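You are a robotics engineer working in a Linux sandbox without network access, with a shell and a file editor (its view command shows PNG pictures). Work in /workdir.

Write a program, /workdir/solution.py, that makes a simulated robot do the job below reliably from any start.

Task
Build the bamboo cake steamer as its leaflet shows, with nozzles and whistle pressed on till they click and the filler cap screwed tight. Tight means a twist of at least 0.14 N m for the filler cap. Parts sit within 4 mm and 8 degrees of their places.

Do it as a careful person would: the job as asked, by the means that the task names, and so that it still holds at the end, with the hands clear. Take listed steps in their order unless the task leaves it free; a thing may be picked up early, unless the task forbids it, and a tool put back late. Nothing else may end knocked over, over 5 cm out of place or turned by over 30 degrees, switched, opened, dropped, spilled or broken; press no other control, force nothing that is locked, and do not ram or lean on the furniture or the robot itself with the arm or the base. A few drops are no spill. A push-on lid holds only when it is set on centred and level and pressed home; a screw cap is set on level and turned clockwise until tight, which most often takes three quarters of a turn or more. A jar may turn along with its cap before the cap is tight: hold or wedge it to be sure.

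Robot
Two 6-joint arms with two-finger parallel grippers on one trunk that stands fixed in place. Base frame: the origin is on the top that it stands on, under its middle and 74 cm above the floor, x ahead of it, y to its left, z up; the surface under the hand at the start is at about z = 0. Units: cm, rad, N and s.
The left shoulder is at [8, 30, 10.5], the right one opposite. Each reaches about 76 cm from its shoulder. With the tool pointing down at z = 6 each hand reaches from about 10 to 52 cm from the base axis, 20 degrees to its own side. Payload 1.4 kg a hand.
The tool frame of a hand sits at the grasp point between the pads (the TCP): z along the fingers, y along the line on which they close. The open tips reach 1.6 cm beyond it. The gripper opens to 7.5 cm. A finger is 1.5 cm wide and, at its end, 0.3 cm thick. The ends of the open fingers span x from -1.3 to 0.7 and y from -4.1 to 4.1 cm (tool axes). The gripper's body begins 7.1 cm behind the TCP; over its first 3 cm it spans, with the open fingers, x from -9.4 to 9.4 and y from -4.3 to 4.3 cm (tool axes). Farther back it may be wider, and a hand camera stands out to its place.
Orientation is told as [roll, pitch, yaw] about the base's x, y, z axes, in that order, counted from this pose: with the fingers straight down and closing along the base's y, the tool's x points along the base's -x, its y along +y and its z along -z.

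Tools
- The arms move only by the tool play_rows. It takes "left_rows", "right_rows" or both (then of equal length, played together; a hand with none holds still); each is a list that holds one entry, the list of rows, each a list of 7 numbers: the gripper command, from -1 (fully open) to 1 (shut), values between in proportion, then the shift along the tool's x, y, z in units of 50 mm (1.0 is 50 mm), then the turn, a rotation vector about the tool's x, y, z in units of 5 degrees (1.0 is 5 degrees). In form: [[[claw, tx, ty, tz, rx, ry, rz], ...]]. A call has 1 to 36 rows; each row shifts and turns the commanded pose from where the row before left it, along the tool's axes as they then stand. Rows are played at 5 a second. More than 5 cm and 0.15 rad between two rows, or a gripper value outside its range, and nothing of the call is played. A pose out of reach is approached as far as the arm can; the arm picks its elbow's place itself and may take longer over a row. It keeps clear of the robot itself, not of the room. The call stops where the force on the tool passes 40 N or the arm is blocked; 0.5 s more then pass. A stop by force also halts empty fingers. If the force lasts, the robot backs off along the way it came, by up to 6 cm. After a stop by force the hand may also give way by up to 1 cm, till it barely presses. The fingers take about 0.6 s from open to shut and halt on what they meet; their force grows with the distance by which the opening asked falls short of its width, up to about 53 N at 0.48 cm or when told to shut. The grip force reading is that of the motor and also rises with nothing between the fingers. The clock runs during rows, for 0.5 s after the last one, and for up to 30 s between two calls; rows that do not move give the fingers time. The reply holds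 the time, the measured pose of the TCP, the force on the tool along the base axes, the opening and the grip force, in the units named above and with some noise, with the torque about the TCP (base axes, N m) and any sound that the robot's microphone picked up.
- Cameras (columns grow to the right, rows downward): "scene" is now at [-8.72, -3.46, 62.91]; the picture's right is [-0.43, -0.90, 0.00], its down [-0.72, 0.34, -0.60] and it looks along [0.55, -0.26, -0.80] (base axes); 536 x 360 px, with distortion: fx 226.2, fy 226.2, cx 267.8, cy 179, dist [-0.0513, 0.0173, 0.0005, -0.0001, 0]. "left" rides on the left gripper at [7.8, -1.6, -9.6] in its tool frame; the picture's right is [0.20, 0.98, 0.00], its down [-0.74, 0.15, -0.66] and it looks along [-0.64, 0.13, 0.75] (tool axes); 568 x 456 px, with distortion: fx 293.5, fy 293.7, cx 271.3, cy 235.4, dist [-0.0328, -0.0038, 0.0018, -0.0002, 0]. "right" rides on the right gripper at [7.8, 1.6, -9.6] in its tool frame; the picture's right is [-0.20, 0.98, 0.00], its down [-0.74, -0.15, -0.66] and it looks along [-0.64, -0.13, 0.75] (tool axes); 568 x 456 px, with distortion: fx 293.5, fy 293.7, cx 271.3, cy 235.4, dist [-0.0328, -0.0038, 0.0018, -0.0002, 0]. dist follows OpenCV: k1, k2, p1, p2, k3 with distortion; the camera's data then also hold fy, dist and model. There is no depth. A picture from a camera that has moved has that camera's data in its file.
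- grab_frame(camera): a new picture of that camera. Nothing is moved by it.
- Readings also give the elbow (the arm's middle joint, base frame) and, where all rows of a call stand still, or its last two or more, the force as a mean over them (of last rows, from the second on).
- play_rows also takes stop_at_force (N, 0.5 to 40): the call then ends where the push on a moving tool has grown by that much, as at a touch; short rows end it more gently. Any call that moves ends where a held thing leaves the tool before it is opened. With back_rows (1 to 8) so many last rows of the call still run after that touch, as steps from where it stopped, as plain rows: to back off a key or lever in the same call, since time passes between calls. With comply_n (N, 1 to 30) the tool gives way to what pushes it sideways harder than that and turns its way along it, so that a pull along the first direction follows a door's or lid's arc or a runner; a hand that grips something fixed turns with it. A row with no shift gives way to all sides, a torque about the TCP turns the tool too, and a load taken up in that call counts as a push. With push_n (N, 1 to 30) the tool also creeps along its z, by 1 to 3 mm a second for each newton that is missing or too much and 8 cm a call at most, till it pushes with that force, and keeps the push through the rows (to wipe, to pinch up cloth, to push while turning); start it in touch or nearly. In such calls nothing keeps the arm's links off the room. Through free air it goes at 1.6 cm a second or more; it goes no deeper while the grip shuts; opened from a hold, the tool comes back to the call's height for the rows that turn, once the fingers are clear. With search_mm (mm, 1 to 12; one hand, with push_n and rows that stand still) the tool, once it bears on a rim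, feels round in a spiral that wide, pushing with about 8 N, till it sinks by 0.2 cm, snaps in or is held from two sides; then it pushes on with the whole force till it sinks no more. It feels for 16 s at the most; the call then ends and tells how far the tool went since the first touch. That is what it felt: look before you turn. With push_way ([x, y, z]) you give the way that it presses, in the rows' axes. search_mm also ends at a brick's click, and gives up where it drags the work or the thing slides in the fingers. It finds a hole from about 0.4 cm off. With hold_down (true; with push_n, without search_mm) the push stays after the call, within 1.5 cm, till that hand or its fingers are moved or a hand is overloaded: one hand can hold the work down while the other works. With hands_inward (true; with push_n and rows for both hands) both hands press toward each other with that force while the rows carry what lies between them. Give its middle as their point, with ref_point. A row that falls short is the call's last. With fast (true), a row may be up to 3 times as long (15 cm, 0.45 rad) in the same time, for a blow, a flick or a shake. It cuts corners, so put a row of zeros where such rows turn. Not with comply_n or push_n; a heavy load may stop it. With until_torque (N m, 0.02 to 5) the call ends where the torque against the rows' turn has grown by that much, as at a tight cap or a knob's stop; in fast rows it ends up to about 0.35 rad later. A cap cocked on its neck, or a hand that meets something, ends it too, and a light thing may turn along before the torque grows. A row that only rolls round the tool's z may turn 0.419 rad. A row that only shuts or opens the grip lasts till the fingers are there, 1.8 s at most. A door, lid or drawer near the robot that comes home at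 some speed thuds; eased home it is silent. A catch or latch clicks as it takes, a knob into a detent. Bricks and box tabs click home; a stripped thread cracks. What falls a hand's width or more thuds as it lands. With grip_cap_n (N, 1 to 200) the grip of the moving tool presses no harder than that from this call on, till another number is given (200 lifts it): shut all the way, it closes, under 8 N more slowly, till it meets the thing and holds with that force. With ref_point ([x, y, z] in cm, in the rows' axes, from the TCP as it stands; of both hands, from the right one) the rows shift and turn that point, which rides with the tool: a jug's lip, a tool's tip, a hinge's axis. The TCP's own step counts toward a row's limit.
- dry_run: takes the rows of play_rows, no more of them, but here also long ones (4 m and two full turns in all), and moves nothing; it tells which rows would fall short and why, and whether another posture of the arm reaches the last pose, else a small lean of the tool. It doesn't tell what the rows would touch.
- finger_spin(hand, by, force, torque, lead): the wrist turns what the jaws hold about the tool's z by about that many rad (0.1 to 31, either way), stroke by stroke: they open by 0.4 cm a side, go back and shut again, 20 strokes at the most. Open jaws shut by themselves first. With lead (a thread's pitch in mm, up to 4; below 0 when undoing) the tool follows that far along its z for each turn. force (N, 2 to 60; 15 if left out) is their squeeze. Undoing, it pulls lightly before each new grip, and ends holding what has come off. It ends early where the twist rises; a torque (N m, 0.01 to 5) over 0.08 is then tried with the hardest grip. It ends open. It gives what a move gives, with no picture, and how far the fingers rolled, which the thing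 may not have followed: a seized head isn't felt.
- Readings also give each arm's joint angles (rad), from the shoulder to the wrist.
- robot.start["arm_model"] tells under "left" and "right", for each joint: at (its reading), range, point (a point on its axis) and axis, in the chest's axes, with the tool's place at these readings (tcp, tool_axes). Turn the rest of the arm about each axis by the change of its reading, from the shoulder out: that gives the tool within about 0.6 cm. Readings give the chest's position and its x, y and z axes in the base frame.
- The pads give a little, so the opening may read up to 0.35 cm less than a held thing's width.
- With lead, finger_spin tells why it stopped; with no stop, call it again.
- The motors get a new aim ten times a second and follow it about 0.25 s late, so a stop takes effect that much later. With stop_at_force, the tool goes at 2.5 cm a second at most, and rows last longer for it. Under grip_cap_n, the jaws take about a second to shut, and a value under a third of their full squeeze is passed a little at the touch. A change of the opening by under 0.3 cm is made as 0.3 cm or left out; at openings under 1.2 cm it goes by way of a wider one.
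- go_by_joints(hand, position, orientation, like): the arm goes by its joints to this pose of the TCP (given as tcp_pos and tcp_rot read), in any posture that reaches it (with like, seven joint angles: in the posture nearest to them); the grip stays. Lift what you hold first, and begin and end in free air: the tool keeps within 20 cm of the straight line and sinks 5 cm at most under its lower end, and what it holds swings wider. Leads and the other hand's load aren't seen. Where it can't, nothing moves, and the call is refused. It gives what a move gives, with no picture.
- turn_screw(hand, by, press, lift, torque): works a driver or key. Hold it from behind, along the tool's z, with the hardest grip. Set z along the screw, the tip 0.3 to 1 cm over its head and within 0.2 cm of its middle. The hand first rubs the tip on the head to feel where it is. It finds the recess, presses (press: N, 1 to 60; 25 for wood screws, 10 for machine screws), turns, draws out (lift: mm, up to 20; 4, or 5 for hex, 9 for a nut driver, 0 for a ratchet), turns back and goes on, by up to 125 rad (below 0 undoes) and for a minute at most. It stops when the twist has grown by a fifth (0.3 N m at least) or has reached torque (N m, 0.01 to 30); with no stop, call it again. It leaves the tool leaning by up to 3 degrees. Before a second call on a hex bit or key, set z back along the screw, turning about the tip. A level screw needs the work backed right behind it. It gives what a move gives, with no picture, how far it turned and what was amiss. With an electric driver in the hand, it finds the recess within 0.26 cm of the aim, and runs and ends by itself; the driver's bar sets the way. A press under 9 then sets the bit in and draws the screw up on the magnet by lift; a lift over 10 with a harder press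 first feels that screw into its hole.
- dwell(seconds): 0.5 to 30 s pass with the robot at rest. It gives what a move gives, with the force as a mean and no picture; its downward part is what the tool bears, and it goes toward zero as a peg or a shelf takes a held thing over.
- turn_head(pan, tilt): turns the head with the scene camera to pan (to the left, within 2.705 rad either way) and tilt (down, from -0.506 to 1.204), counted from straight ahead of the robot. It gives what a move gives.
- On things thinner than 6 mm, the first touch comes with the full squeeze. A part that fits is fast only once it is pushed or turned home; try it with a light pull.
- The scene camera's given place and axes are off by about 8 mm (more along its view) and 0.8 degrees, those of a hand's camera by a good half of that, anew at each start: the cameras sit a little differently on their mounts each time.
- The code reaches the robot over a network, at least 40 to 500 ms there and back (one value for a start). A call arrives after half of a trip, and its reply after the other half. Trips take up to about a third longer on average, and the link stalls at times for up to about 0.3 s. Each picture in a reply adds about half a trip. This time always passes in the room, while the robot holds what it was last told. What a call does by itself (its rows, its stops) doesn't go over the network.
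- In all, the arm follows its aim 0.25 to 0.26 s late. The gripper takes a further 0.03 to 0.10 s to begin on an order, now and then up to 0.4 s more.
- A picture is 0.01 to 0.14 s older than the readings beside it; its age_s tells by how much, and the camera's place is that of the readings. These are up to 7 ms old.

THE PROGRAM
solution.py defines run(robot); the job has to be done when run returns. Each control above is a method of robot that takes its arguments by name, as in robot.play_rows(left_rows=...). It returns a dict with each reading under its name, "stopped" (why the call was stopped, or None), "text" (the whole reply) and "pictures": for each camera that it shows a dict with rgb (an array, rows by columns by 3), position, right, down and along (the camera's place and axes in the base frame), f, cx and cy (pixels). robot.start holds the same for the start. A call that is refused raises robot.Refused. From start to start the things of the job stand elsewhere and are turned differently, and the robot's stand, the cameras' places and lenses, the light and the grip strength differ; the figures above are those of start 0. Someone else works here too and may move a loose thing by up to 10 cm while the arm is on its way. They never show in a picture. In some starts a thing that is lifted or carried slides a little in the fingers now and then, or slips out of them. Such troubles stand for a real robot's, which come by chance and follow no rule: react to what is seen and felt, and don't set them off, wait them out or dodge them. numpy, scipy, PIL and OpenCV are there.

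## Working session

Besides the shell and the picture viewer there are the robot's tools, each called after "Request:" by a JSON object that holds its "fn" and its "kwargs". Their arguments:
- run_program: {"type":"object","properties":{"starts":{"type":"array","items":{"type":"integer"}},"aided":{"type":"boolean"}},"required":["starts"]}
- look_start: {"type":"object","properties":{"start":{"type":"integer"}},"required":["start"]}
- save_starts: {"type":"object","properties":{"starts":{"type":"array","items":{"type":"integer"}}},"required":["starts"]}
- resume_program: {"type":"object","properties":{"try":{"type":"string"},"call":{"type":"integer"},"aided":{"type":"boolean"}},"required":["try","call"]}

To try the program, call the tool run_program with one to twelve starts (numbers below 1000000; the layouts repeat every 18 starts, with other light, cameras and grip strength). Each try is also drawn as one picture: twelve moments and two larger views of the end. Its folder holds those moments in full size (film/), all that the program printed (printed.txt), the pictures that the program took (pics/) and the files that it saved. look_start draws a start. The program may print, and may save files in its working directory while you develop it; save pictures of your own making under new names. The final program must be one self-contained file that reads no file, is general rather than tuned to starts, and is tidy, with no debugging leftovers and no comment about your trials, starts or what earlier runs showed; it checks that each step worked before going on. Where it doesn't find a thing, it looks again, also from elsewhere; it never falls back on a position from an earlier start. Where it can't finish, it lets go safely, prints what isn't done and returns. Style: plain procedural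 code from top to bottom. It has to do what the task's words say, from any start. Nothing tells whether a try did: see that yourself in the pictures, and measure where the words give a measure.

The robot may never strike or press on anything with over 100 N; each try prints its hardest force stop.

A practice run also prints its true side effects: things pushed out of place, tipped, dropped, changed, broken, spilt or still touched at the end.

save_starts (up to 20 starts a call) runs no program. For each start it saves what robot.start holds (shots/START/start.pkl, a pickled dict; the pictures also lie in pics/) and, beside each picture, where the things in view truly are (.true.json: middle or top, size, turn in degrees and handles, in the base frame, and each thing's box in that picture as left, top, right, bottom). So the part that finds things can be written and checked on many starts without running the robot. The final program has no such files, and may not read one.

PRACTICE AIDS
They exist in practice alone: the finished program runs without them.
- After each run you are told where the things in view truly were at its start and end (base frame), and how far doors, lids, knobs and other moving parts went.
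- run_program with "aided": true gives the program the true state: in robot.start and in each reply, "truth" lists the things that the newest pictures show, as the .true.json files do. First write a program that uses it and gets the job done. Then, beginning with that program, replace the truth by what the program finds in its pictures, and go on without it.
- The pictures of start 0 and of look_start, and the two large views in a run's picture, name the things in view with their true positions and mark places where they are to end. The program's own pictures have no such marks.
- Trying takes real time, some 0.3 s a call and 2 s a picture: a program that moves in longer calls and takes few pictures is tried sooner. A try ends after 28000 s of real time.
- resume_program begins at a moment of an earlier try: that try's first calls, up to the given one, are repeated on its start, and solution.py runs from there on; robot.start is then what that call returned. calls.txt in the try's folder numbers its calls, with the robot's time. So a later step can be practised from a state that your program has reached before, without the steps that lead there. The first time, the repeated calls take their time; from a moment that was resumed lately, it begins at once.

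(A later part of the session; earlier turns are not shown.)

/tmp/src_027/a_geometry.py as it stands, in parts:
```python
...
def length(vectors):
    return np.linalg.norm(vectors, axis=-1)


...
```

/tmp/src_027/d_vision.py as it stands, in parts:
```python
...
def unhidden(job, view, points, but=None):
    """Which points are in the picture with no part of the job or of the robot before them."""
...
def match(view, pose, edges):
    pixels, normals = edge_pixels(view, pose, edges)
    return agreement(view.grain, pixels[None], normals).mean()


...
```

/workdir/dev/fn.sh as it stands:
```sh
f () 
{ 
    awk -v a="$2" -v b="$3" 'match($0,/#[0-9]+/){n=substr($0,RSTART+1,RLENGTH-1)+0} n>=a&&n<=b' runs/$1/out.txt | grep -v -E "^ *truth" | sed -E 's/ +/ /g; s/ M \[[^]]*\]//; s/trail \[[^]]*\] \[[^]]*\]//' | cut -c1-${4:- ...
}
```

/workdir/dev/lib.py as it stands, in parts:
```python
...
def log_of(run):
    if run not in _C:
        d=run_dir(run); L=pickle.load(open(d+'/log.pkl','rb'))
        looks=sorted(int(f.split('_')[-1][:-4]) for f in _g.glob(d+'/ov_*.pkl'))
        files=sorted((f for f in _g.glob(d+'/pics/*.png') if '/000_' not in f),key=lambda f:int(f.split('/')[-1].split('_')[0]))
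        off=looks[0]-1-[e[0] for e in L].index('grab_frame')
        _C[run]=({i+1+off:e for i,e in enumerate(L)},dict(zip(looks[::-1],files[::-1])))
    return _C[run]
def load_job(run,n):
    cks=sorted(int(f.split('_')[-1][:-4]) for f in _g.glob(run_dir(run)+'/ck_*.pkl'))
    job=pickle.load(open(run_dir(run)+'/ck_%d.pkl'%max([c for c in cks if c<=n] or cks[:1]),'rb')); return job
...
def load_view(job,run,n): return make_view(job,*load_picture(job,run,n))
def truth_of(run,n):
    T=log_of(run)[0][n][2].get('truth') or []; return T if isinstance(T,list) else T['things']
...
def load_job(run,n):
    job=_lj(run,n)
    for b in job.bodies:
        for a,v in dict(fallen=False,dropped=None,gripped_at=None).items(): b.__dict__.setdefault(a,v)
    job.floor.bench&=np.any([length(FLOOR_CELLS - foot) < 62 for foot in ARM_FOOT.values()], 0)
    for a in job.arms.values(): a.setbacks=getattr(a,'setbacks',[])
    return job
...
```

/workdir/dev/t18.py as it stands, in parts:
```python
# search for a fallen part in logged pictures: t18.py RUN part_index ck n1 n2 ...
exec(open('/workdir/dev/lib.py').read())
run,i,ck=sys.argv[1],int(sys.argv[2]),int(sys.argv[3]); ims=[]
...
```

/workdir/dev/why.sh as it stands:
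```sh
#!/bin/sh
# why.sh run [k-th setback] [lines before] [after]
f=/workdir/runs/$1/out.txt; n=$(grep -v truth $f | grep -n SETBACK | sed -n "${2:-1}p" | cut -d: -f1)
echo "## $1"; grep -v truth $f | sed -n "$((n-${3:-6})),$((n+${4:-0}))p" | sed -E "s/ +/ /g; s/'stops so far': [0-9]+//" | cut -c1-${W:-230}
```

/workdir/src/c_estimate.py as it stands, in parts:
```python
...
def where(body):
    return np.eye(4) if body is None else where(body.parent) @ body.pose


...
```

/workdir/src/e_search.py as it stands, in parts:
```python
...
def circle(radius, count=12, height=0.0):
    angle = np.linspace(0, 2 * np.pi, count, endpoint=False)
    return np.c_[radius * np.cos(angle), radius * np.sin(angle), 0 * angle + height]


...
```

View /workdir/v/a.png

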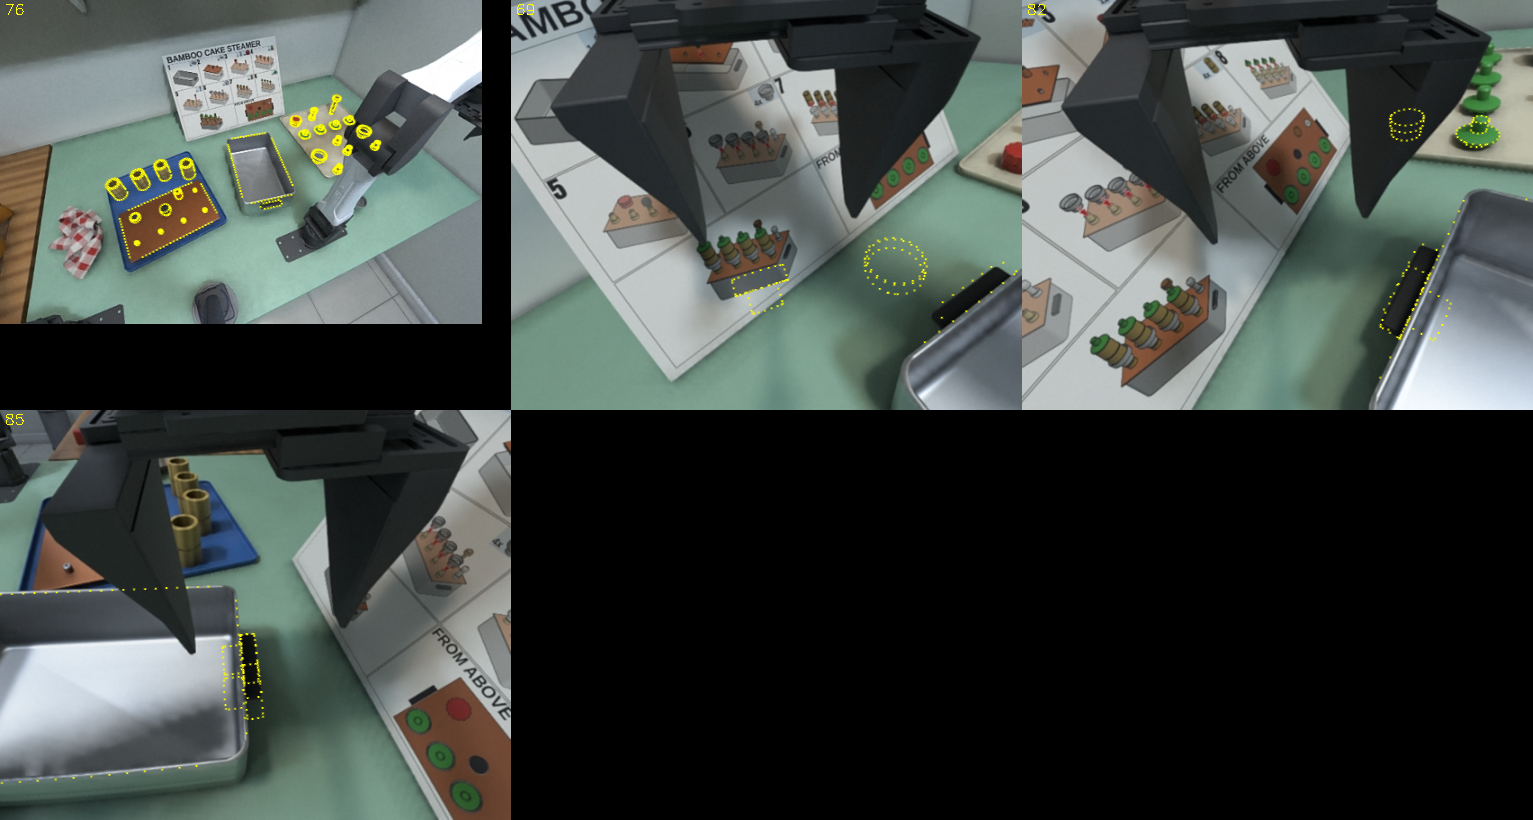

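```bash
cd /workdir && cat > dev/ev.sh <<'E'
#!/bin/sh
# ev.sh RUN from to : events of a run between two calls
awk -v a=$2 -v b=$3 '{ if (match($0,/#[0-9]+ /)) n=substr($0,RSTART+1,RLENGTH-2)+0; if (n>=a && n<=b) print }' /workdir/runs/$1/out.txt | grep -E "====|HUNT|SETBACK|TAKE|LOOK.*\+|^ *rel|BARRED|WAY|limit at|out of reach|lowered" | sed -E "s/ [a-z]{3}[0-9]+:-?[0-9]+\/[0-9]+//g; s/ \?[a-z0-9]+:-?[0-9]+//g; s/ lost:.*//; s/ cpu [0-9]+//; s/ M \[[^]]*\]//; s/([0-9]\.[0-9])[0-9]/\1/g; s/ +/ /g; s/\(the readings.*//" | cut -c1-${W:-150} | paste -sd'|'
E
chmod +x dev/ev.sh; dev/ev.sh 028_start91 50 420; echo; dev/ev.sh 028_start91 600 800
```

```text
 TAKE left dec1 (25.1 49.4 0.4 y-88 l0.0) grip (26.0 49.4 4.3 y12 l160.0)| lowered 0.3 [-0.0 -0.0]| rel (-0.0 0.0 7.3 y180 l0.2)|==== ASIDE tub17| TAKE left tub17 (47.1 18.8 0.0 y0 l0.0) grip (47.0 18.8 5.7 y20 l170.0)| ==== DROP tub17 81 row 6 of 30| SETBACK the tube has slipped out of the fingers|HUNT tub17| #101 LOOK left +tub17:9(54.2 17.6 2.2 y-122 l87.0)|==== STANDUP call 101| SETBACK the tube does not lie as it seemed to|==== FIT whistle call 107| TAKE right whi4 (47.7 -12.5 0.4 y-1 l0.0) grip (47.3 -12.7 5.2 y19 l150.0)| lowered 0.3 [ 0.0 -0.0]| rel (9.9 4.2 1.0 y120 l0.3)|==== FIT cap call 129| TAKE left cap2 (47.5 -4.5 0.3 y0 l0.0) grip (47.2 -4.3 2.9 y-40 l155.0)| ==== DROP cap2 139 row 3 of 20| SETBACK the cap has slipped out of the fingers|HUNT cap2| #150 LOOK left +cap2:14(47.6 -4.6 0.4 y0 l0.0)|==== FIT cap call 150| TAKE left cap2 (47.6 -4.6 0.4 y0 l0.0) grip (47.3 -4.3 2.9 y-40 l155.0)| ==== DROP cap2 158 row 7 of 26| SETBACK the cap has slipped out of the fingers|HUNT cap2|==== FIT cap call 219| SETBACK a cap is nowhere to be seen|HUNT cap2|==== FIT cap call 275| SETBACK a cap is nowhere to be seen|HUNT cap2|====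 FIT cap call 335| SETBACK a cap is nowhere to be seen|HUNT cap2| #349 LOOK left +tub17:7(48.4 13.9 1.9 y59 l94.8)|==== STANDUP call 392| SETBACK the tube does not lie as it seemed to|HUNT cap2

 #601 LOOK left +tub17:2(48.5 13.8 1.9 y59 l94.7)|==== STANDUP call 642| SETBACK the tube does not lie as it seemed to|HUNT cap2|==== FIT cap call 705| SETBACK a cap is nowhere to be seen|HUNT cap2| #729 LOOK left +cap2:5(45.1 12.0 2.3 y-0 l179.3)|==== STANDUP call 729| TAKE left cap2 (45.1 12.0 2.3 y-2 l179.8) grip (44.9 12.0 2.0 y-0 l168.0)| WAY True [0.8 0. 0.8]| #734 t1832 play l n24 [43.5, 10.8, 10.0] F [-1.8, 2.7, 4.7] o 5.8 g 0.1 stopped in row 23 (left hand): the force on the tool passed its limit at 48 N| SETBACK a move was cut short|==== STANDUP call 737| TAKE left cap2 (45.1 12.1 2.3 y-1 l179.5) grip (45.1 12.1 2.1 y-0 l180.0)| WAY True [0.3 0. 0.1]| #743 t1860 play l n24 [43.1, 11.4, 9.9] F [-1.6, -0.2, 5.8] o 5.8 g 0.1 stopped in row 23 (left hand): the force on the tool passed its limit at 55 N| SETBACK a move was cut short|==== STANDUP call 746| TAKE left cap2 (45.1 12.1 2.4 y-1 l179.4) grip (44.9 12.1 2.0 y0 l168.0)| WAY True [0.8 0. 0.8]| #752 t1888 play l n24 [43.0, 10.9, 10.2] F [-1.5, -0.8, 4.9] o 5.8 g 0.1 stopped in row 23 (left hand): the force on the tool passed its limit at 50 | SETBACK a move was cut short|==== STANDUP call 755| TAKE left cap2 (45.1 12.1 2.3 y-2 l179.4) grip (45.3 12.3 2.0 y50 l160.0)| WAY True [3.1 0. 2.8]| #762 t1918 play l n36 [43.3, 10.8, 13.6] F [1.6, -1.1, 2.1] o 5.8 g 0.0 stopped in row 33 (left hand): the force on the tool passed its limit at 40 N| SETBACK a move was cut short|==== STANDUP call 765| TAKE left cap2 (45.1 12.1 2.3 y-2 l179.2) grip (44.9 12.1 2.0 y-0 l168.0)| WAY True [0.8 0. 0.8]| #772 t1950 play l n35 [43.7, 11.2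, 10.3] F [0.7, -0.3, 4.5] o 5.8 g 0.0 stopped in row 33 (left hand): the force on the tool passed its limit at 40 N| SETBACK a move was cut short|==== STANDUP call 775| TAKE left cap2 (45.1 12.1 2.3 y-2 l179.2) grip (45.3 12.3 2.0 y50 l160.0)| WAY True [3.1 0. 2.7]| #781 t1979 play l n32 [44.0, 10.2, 10.5] F [-1.7, 0.0, -1.9] o 5.8 g 0.1 stopped in row 30 (left hand): the force on the tool passed its limit at 61 | SETBACK a move was cut short|WAY True [0.7 0.6 0. ]|SETBACK the arm fell short of its goal|==== STANDUP call 783| TAKE left cap2 (45.1 12.1 2.3 y-2 l179.0) grip (45.3 12.3 2.0 y50 l160.0)| WAY True [3.0 0. 2.7]| #789 t2007 play l n32 [44.1, 10.2, 10.3] F [-0.7, 0.6, 7.2] o 5.8 g 0.1 stopped in row 31 (left hand): the force on the tool passed its limit at 50 N| SETBACK a move was cut short|WAY True [0.7 0.7 0. ]|==== STANDUP call 792| TAKE left cap2 (45.1 12.0 2.3 y-2 l179.0) grip (45.0 12.0 2.1 y-0 l176.0)| WAY True [0.3 0. 0.2]| #799 t2040 play l n36 [43.1, 11.5, 10.0] F [-0.4, -0.7, 6.4] o 5.8 g 0.0 stopped in row 35 (left hand): the force on the tool passed its limit at 57 | SETBACK a move was cut short
```

View /workdir/runs/028_start91/film.png

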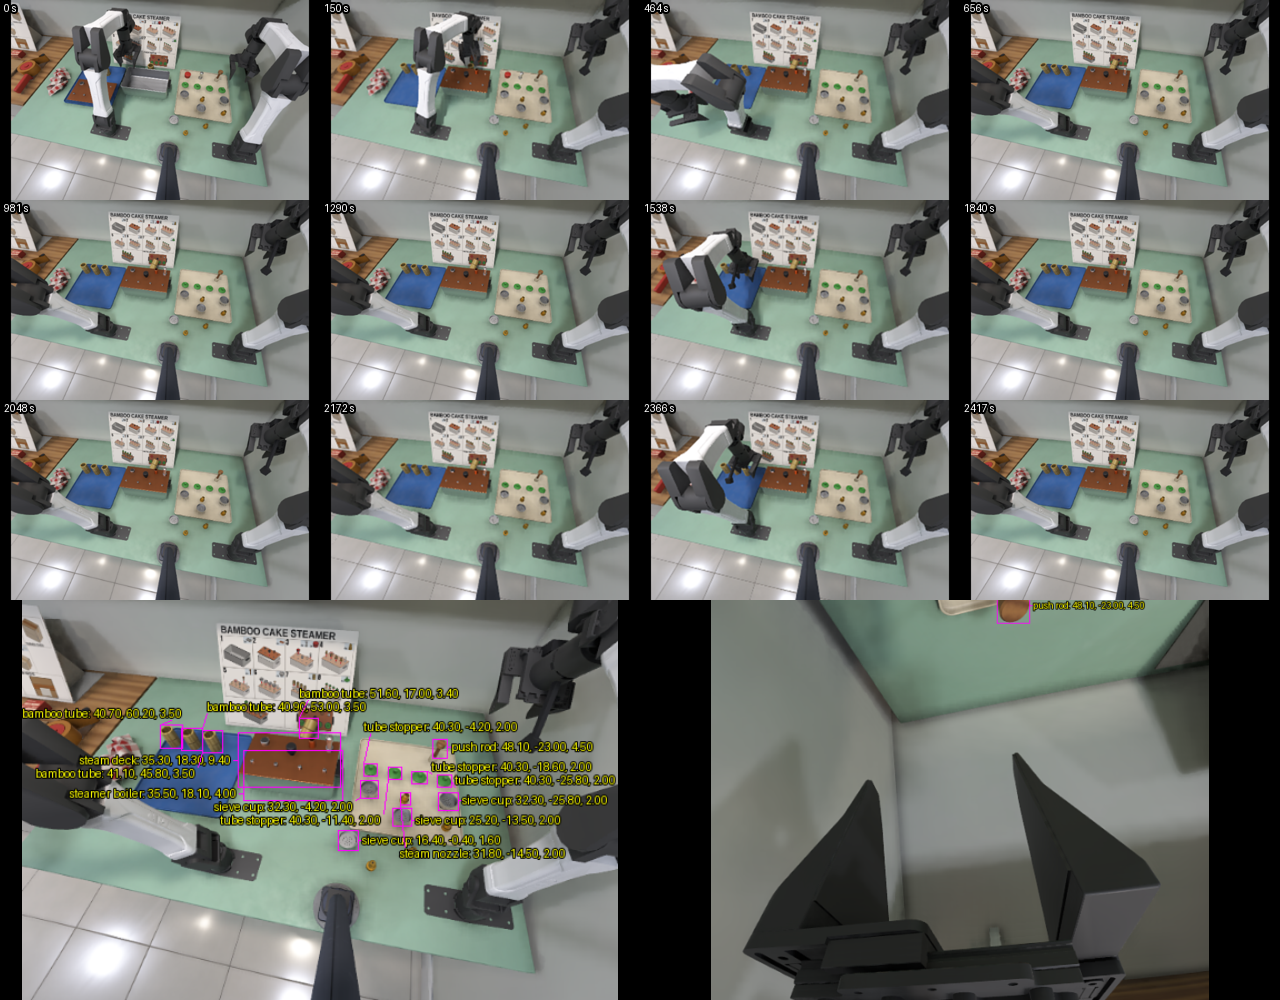

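```bash
cd /workdir && W=190 dev/ev.sh 028_start94 185 300; echo; W=260 dev/why.sh 028_start94 7 4 0; grep -n "DROP sto" runs/028_start94/out.txt; W=260 dev/why.sh 028_start103 3 4 0; grep -n "DROP" runs/028_start95/out.txt
```

```text
 rel (-9.9 -3.6 1.0 y-120 l0.3)|==== FIT nozzle call 189| TAKE right noz19 (20.9 -35.6 0.4 y0 l0.0) grip (20.8 -35.3 3.7 y-60 l155.0)| lowered 0.8 [ 0.1 -0.0]| rel (3.3 -3.6 1.0 y-30 l0.4)|==== FIT nozzle call 214| TAKE left noz15 (14.3 -21.3 -0.0 y0 l0.0) grip (14.6 -20.8 3.2 y-120 l145.0)| #221 t405 play l n5 [13.3, -22.2, 6.7] F [0.2, -0.3, 1.4] o 4.2 g 0.0 {'left hand out of reach, approached as far as the arm can': "row 3 (row 3: the arm would meet the robot's body; short | #222 t405 play l n3 [13.2, -22.2, 6.7] F [0.4, 0.6, 0.8] o 4.2 g 0.0 {'left hand out of reach, approached as far as the arm can': "row 1 (row 1: the arm would meet the robot's body; short b| SETBACK the fingers did not get round the nozzle|==== FIT nozzle call 228| TAKE right noz15 (14.3 -21.3 -0.0 y0 l0.0) grip (14.1 -21.0 3.3 y-40 l155.0)| #229 BARRED 18 short: row 17 (row 17: the arm would meet the robot's body; short by 4.1 cm and 0.0 rad; no clear posture reaches the last pose from here;| #230 BARRED 19 short: row 18, 19 (row 18: the arm would meet the robot's body; short by 4.3 cm and 0.07 rad; no clear posture reaches the last pose from| #231 BARRED 19 short: row 18, 19 (row 18: the arm would meet the robot's body; short by 4.3 cm and 0.07 rad; no clear posture reaches the last pose from| #232 BARRED 32 short: row 31, 32 (row 31: the arm would meet the robot's body; short by 4.2 cm and 0.0 rad; no clear posture reaches the last pose from h| #233 BARRED 33 short: row 32 (row 32: the arm would meet the robot's body; short by 4.1 cm and 0.0 rad; no clear posture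 reaches the last pose from here;| WAY False [0. 0. 0.]| SETBACK there is no clear way for the arm|==== FIT nozzle call 234| TAKE left noz15 (14.3 -21.3 -0.0 y0 l0.0) grip (14.3 -20.7 3.1 y-90 l140.0)| #239 t436 play l n5 [12.8, -21.4, 7.0] F [0.4, 0.7, -0.3] o 4.2 g 0.0 {'left hand out of reach, approached as far as the arm can': "row 3 (row 3: the arm would meet the robot's body; short | #240 t436 play l n3 [12.8, -21.4, 6.9] F [-0.1, 0.8, -1.0] o 4.2 g 0.1 {'left hand out of reach, approached as far as the arm can': "row 1 (row 1: the arm would meet the robot's body; short| SETBACK the fingers did not get round the nozzle|==== FIT nozzle call 246| TAKE right noz15 (14.3 -21.3 -0.0 y0 l0.0) grip (14.6 -21.6 3.3 y130 l155.0)| #247 BARRED 28 short: row 24, 27 (row 24: the arm would meet the robot's body; short by 1.1 cm and 0.05 rad; no clear posture reaches the last pose from| #248 BARRED 30 short: row 26, 29 (row 26: the arm would meet the robot's body; short by 1.0 cm and 0.05 rad; no clear posture reaches the last pose from| #249 BARRED 29 short: row 25, 28, 29 (row 25: the arm would meet the robot's body; short by 1.1 cm and 0.05 rad; no clear posture reaches the last pose | #250 BARRED 31 short: row 27, 30, 31 (row 27: the arm would meet the robot's body; short by 1.0 cm and 0.05 rad; no clear posture reaches the last pose | #251 BARRED 30 short: row 26, 29, 30 (row 26: the arm would meet the robot's body; short by 1.0 cm and 0.05 rad; no clear posture reaches the last pose | WAY False [0. 0. 0.]| SETBACK there is no clear way for the arm|==== FIT nozzle call 252| TAKE left noz15 (14.3 -21.3 -0.0 y0 l0.0) grip (14.7 -20.9 3.2 y-140 l145.0)| lowered 0.8 [0.0 0.0]| rel (-3.3 -3.6 1.0 y-50 l0.3)|==== FIT rod call 274| TAKE right rod3 (43.7 -32.4 0.4 y5 l0.0) grip (43.3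 -32.4 8.6 y-5 l155.0)| lowered 0.1 [ 0.0 -0.0]| rel (4.9 4.8 1.0 y-80 l0.5)|==== FIT cup call 295| TAKE right cup12 (27.6 -13.8 0.4 y-2 l0.0) grip (27.3 -14.0 3.4 y38 l150.0)

## 028_start94
#481 BARRED 20 hort: row 16, 17, 18, 19, 20 (row 16: joint 4 at its end (1 is at the shoulder); short by 2.3 cm and 0.07 rad; no clear posture reaches th
WAY False [0.67 0.05 0. ]
#482 t874 play l n34 {'stop_at_force': 10} [-10.61, 67.24, 34.94] F [-0.2, -1.0, -1.6] M [-0.01, 0.0, 0.0] o 7.5 g 0.1 {'left hand out of reach, approached as far as the arm can': 'row 31 (row 31: joint 4 at its end (1 is at the shoulder); short by 1.2 cm and 
 trail [0. 0. 0.] [0. 0. 0.] tool (-10.51 66.92 32.54 y115 l141.1) 
SETBACK a move was cut short
1079:  ==== DROP sto14 516 row 10 of 20
## 028_start103
 trail [-0.09 -0.07 -0.19] [ 0.33 -0.03 0.11] tool (32.06 -8.97 6.63 y-43 l160.1) held (32.24 -9.14 3.64 y7 l0.2)
 LINE UP
 #328 t580 play l n21 [33.35, -6.82, 16.53] F [-0.8, 1.3, -1.1] M [-0.03, 0.03, 0.01] o 0.0 g 43.7 stopped in row 6 (left hand): the held thing left the tool 
 trail [0. 0. 0.] [0. 0. 0.] tool (33.53 -6.94 16.56 y-40 l156.0) held (33.85 -7.27 13.59 y10 l4.0)
 SETBACK a move was cut short
319:  ==== DROP noz11 165 row 4 of 21
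506:  ==== DROP rod3 252 row 8 of 18
582:  ==== DROP rod3 290 row 7 of 36
```

```bash
cd /workdir && . dev/fn.sh; f 028_start94 472 477 | cut -c1-200; f 028_start94 483 487 | cut -c1-200; W=130 dev/ev.sh 028_start94 516 620; echo; W=140 dev/ev.sh 028_start95 250 420
```

```text
 #472 t820 play l n4 [37.1, 53.94, 9.97] F [-0.5, 0.1, -1.2] o 3.76 g 59.7 
  tool (36.85 53.62 9.22 y40 l154.6) held (37.06 53.80 3.48 y0 l0.0)
 LINE UP
 ==== DROP tub13 473 row 9 of 30
 #474 t827 play l n30 [41.99, 3.65, 21.26] F [0.3, 0.0, 0.0] o 0.0 g 46.1 {'heard': 'thud'}
  tool (42.33 4.78 20.62 y-40 l154.7) held (42.51 4.58 14.89 y-80 l0.4)
 SETBACK the tube has slipped out of the fingers
#475 t829 play l n3 [41.99, 3.66, 21.25] F [0.3, 0.3, 0.5] o 1.2 g 0.0 
  tool (42.33 4.79 20.61 y-40 l154.7) 
#476 t830 play l n5 [43.26, 2.85, 25.27] F [-1.7, 0.9, -2.1] o 1.2 g 0.1 
  tool (43.65 3.88 24.60 y-40 l150.7) 
#477 BARRED 34 hort: row 31 (row 31: joint 4 at its end (1 is at the shoulder); short by 1.3 cm and 0.0 rad; no clear posture reaches the last pose from 
 #484 t876 play l n6 [-10.66, 68.85, 29.35] F [-0.8, 0.7, 0.2] o 7.5 g 0.0 
  tool (-10.31 68.29 26.87 y115 l145.2) 
 #485 LOOK scene dec1:72/0 cup20:60/2 cup8:59/2 cup16:59/2 cup12:53/1 tub5:72/0 tub9:76/0 tub17:69/0 cap2:79/1 sto14:59/5 sto18:61/1 sto6:64/2 sto10:61/1 rod3:65/2 whi4:57/0 noz15:-5/2 ?tub13:-100 los
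 #487 t884 play l n24 [29.6, 42.26, 11.92] F [0.4, -0.3, 0.1] o 7.5 g 0.0 
  tool (29.09 42.22 11.52 y-16 l165.0) 
 SETBACK the stopper has slipped out of the fingers|HUNT sto14|==== FIT stopper call 587| TAKE left sto18 (35.8 -20.9 0.4 y1 l0.0) grip (35.5 -20.4 3.7 y-59 l140.0)| lowered 0.1 [0.1 0.0]| rel (-0.0 0.1 5.4 y130 l0.3)|HUNT sto14

 ==== DROP rod3 252 row 8 of 18| SETBACK the rod has slipped out of the fingers|HUNT rod3| #262 LOOK right +rod3:34(36.9 -9.3 0.9 y173 l83.0)|==== STANDUP call 262| TAKE right rod3 (37.0 -9.3 0.8 y174 l82.7) grip (29.1 -8.4 2.4 y-6 l140.0)| rel (46.0 -40.0 0.0 y-91 l0.5) aim cost 4.0 tool (46.0 -39.4 8.0 y90 l137.3)| lowered 0.0 [-0.1 -0.2]| #282 LOOK right +rod3:46(45.8 -40.0 -0.0 y1 l0.0)|rel (45.8 -40.0 -0.0 y1 l0.0) |==== FIT rod call 282| TAKE right rod3 (45.8 -40.0 -0.0 y1 l0.0) grip (45.8 -39.5 8.0 y-89 l140.0)| WAY True [0.5 0.5 0. ]| ==== DROP rod3 290 row 7 of 36| SETBACK the rod has slipped out of the fingers|HUNT rod3| #308 LOOK right +rod3:14(40.6 -29.2 0.7 y-31 l86.2)|==== STANDUP call 308| TAKE right rod3 (40.6 -29.3 0.8 y-31 l86.8) grip (46.8 -33.0 2.1 y-31 l172.0)| rel (46.4 -33.1 0.5 y-93 l68.0) aim cost 368.9 tool (45.8 -39.3 3.2 y-90 l155.5)| WAY True [11.5 0. 11.5]| #322 t670 play r n3 [47.4, -38.1, 5.5] F [2.0, 3.9, 3.0] o 2.5 g 59.8 stopped in row 3 (right hand): the force on the tool passed its limit| lowered 0.9 [0.1 1.1]| #328 LOOK right +rod3:2(48.2 -30.6 0.7 y-104 l84.9)|rel (48.2 -30.6 0.7 y-104 l84.9) |==== STANDUP call 328| WAY True [7.0 7.0 0. ]| TAKE right rod3 (48.1 -30.6 0.6 y-103 l85.1) grip (46.5 -37.3 2.0 y77 l148.0)| WAY True [1.4 0. 1.4]| SETBACK things have changed round the rod|WAY True [1.4 1.4 0. ]|==== STANDUP call 337| TAKE right rod3 (47.2 -30.3 1.1 y-97 l88.2) grip (46.4 -37.0 2.0 y-97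 l140.0)| rel (48.0 -32.6 1.0 y-90 l88.0) aim cost 48.8 tool (48.0 -39.3 2.0 y-90 l136.5)| lowered -0.1 [ 0.0 -0.0]| #357 LOOK right +rod3:32(48.0 -32.2 0.6 y-90 l84.3)|rel (48.0 -32.2 0.6 y-90 l84.3) |==== STANDUP call 357| TAKE right rod3 (47.9 -32.4 0.4 y-90 l84.1) grip (47.8 -39.2 1.9 y-91 l140.0)| rel (48.1 -32.7 0.5 y-91 l80.0) aim cost 42.2 tool (48.0 -39.2 2.3 y-90 l135.5)| lowered -0.2 [ 0.0 -0.0]| #377 LOOK right +rod3:28(48.2 -32.1 0.5 y-92 l83.5)|rel (48.2 -32.1 0.5 y-92 l83.5) |==== STANDUP call 377| TAKE right rod3 (48.1 -32.4 0.4 y-92 l83.2) grip (47.9 -39.1 1.9 y-92 l136.0)| rel (48.0 -32.6 0.5 y-90 l84.0) aim cost 44.8 tool (48.0 -39.4 2.0 y-90 l136.4)| lowered -0.1 [ 0.0 -0.0]| #396 LOOK right +rod3:24(48.2 -32.5 0.5 y-89 l83.5)|rel (48.2 -32.5 0.5 y-89 l83.5) |==== STANDUP call 396| TAKE right rod3 (48.2 -32.7 0.4 y-89 l83.3) grip (48.3 -39.4 1.9 y-89 l136.0)| rel (47.9 -32.6 1.0 y-90 l88.0) aim cost 53.4 tool (48.0 -39.2 1.8 y-90 l139.6)| lowered -0.1 [-0.1 0.0]| #415 LOOK right +rod3:25(47.7 -32.2 0.6 y-90 l83.5)|rel (47.7 -32.2 0.6 y-90 l83.5) |==== STANDUP call 415| TAKE right rod3 (47.6 -32.3 0.5 y-90 l83.2) grip (47.7 -39.1 2.0 y-90 l136.0)
```

```bash
cd /workdir/dev && cat > t27.py <<'E'
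exec(open('/workdir/dev/lib.py').read())
run='028_start94'; L,F=log_of(run)
print([ (k,v) for k,v in L[476][2].items() if 'allow' in k])
import collections,re
c=collections.Counter()
for r in glob.glob('/workdir/runs/02[58]_*'):
    for n,(name,k,q) in log_of(r.split('/')[-1])[0].items():
        if not isinstance(q,str):
            for a in q:
                if 'allow' in a: c[(name,a[:70], re.sub(r'[-0-9.]+','',str(q[a]))[:60])]+=1
            if q['stopped']: c[re.sub(r'[-0-9.]+|left|right','',q['stopped'])[:200]]+=1
for k,v in c.most_common(9): print(v,k)
job=load_job(run,700); out=[]
for n in F:
    if 520<n<800:
        v=load_view(job,run,n)
        if v.name=='scene': continue
        P=np.array([33.4,.5,9.9])+circle(1.5); s=unhidden(job,v,P).mean()
        if s>.5: out.append((n,round(s,1),round(length(P[0]-where(v.camera)[:3,3]))))
print([tuple(map(float,o)) for o in out]); print([t for t in truth_of(run,out[0][0]) if 'stopper' in t['name'] and t['centre'][2]<12 and t['centre'][2]>8])
E
python3 t27.py; cat t18.py
```

```text
[("left joints allow a turn about the tool's z of", [1.92, -2.269])]
4813 ('play_rows', "right joints allow a turn about the tool's z of", '[, ]')
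4733 ('play_rows', "left joints allow a turn about the tool's z of", '[, ]')
569 stopped in row  ( hand): the force on the tool changed by as much as was asked; the commanded pose now lies on the row's line, as far along as the tool got
23 stopped in row  ( hand): the torque grew by the amount asked; the commanded pose is now the measured one
11 stopped in row  ( hand): the force on the tool passed its limit at  N (the readings are from after the stop); the commanded pose is now the measured one
3 stopped in row  ( hand): the held thing  the tool; the commanded pose is now the measured one
1 stopped in row  ( hand): the arm was blocked; the commanded pose is now the measured one
[(795.0, 0.6, 40.0), (789.0, 1.0, 18.0), (781.0, 1.0, 22.0), (749.0, 0.7, 48.0), (743.0, 1.0, 40.0), (712.0, 1.0, 21.0), (706.0, 1.0, 36.0), (701.0, 1.0, 26.0), (667.0, 0.7, 48.0), (650.0, 1.0, 36.0), (647.0, 1.0, 26.0), (641.0, 0.8, 23.0), (629.0, 0.8, 21.0), (620.0, 0.7, 24.0), (582.0, 0.7, 48.0), (576.0, 1.0, 40.0), (565.0, 1.0, 33.0), (550.0, 0.7, 26.0), (547.0, 0.6, 40.0), (544.0, 1.0, 21.0), (536.0, 1.0, 26.0)]
[{'name': 'tube stopper', 'centre': [33.1, 0.0, 9.9], 'size': [4.2, 4.1, 3.1], 'yaw': -74.0, 'tilt': 0, 'foot_top_z': [8.3, 11.4]}]
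# search for a fallen part in logged pictures: t18.py RUN part_index ck n1 n2 ...
exec(open('/workdir/dev/lib.py').read())
run,i,ck=sys.argv[1],int(sys.argv[2]),int(sys.argv[3]); ims=[]
for n in map(int,sys.argv[4:]):
    job=load_job(run,ck); part=job.parts[i]; lose(job,part); part.fallen=True
    view=load_view(job,run,n)
    for p in known_parts(job):
        if length(where(p)[:3,3]-where(view.camera)[:3,3])<42: follow(job,view,p)
    t=time.time(); r=search(job,view,part); print(n,view.name,r,'%.1fs'%(time.time()-t),pp(where(part)),sorted(part.fits)[::-1][:14:2])
    if r and part.fallen:
        for arm in job.arms.values():
            c,h=righting_hold(job,arm,part); g=where(part)@h
            old=part.pose; part.parent=arm.tool; part.pose=inverse(h); arm.held=part
            pl=righting_place(job,arm); s=carrying(part,pl)
            tl=lambda g:np.arctan2(-g[2,0],-g[2,2])/DEG
            print('   ',arm.hand,'%.1f yaw %.0f tilt %.0f -> %.1f'%(c,yaw_of(g)/DEG,tl(g),job.cost),pp(pl),'yaw %.0f tilt %.0f strain %.1f'%(yaw_of(s)/DEG,tl(s),strain(arm,s)))
            part.parent=None; part.pose=old; arm.held=None
    part.lost=False; sc=2; c=project(view,apply(where(part),UP*1.5))[0]; c=np.clip((np.array(view.image.shape[1::-1])-c),75,np.array(view.image.shape[1::-1])-75).astype(int)*sc
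    raw=cv2.resize(np.clip(view.image[::-1,::-1,::-1],0,255).astype(np.uint8),None,fx=sc,fy=sc,interpolation=cv2.INTER_CUBIC)
    ims.append(np.vstack([im[c[1]-130:c[1]+130,c[0]-150:c[0]+150] for im in (raw,overlay(job,view,sc))]))
sheet(ims,min(len(ims),5))
```

```bash
cd /workdir/dev && sed -i 's/lose(job,part); part.fallen=True/part.lost=True; part.dropped=[UP,UP]/' t18.py && python3 t18.py 028_start94 14 700 789 781 712 544
```

```text
789 left False 0.3s (25.47 14.73 0.00 head175 l0.2) []
781 right False 1.1s (25.47 14.73 0.00 head175 l0.2) [(-29, 47), (-30, 52), (-31, 49)]
712 left True 0.5s (42.87 4.86 17.28 head-21 l0.2) [(19, 0)]
544 left True 5.0s (35.88 -21.05 0.40 head100 l0.0) [(15, 0), (11, 0), (8, 1), (3, 3), (-18, 126), (-19, 127), (-33, 48)]
```

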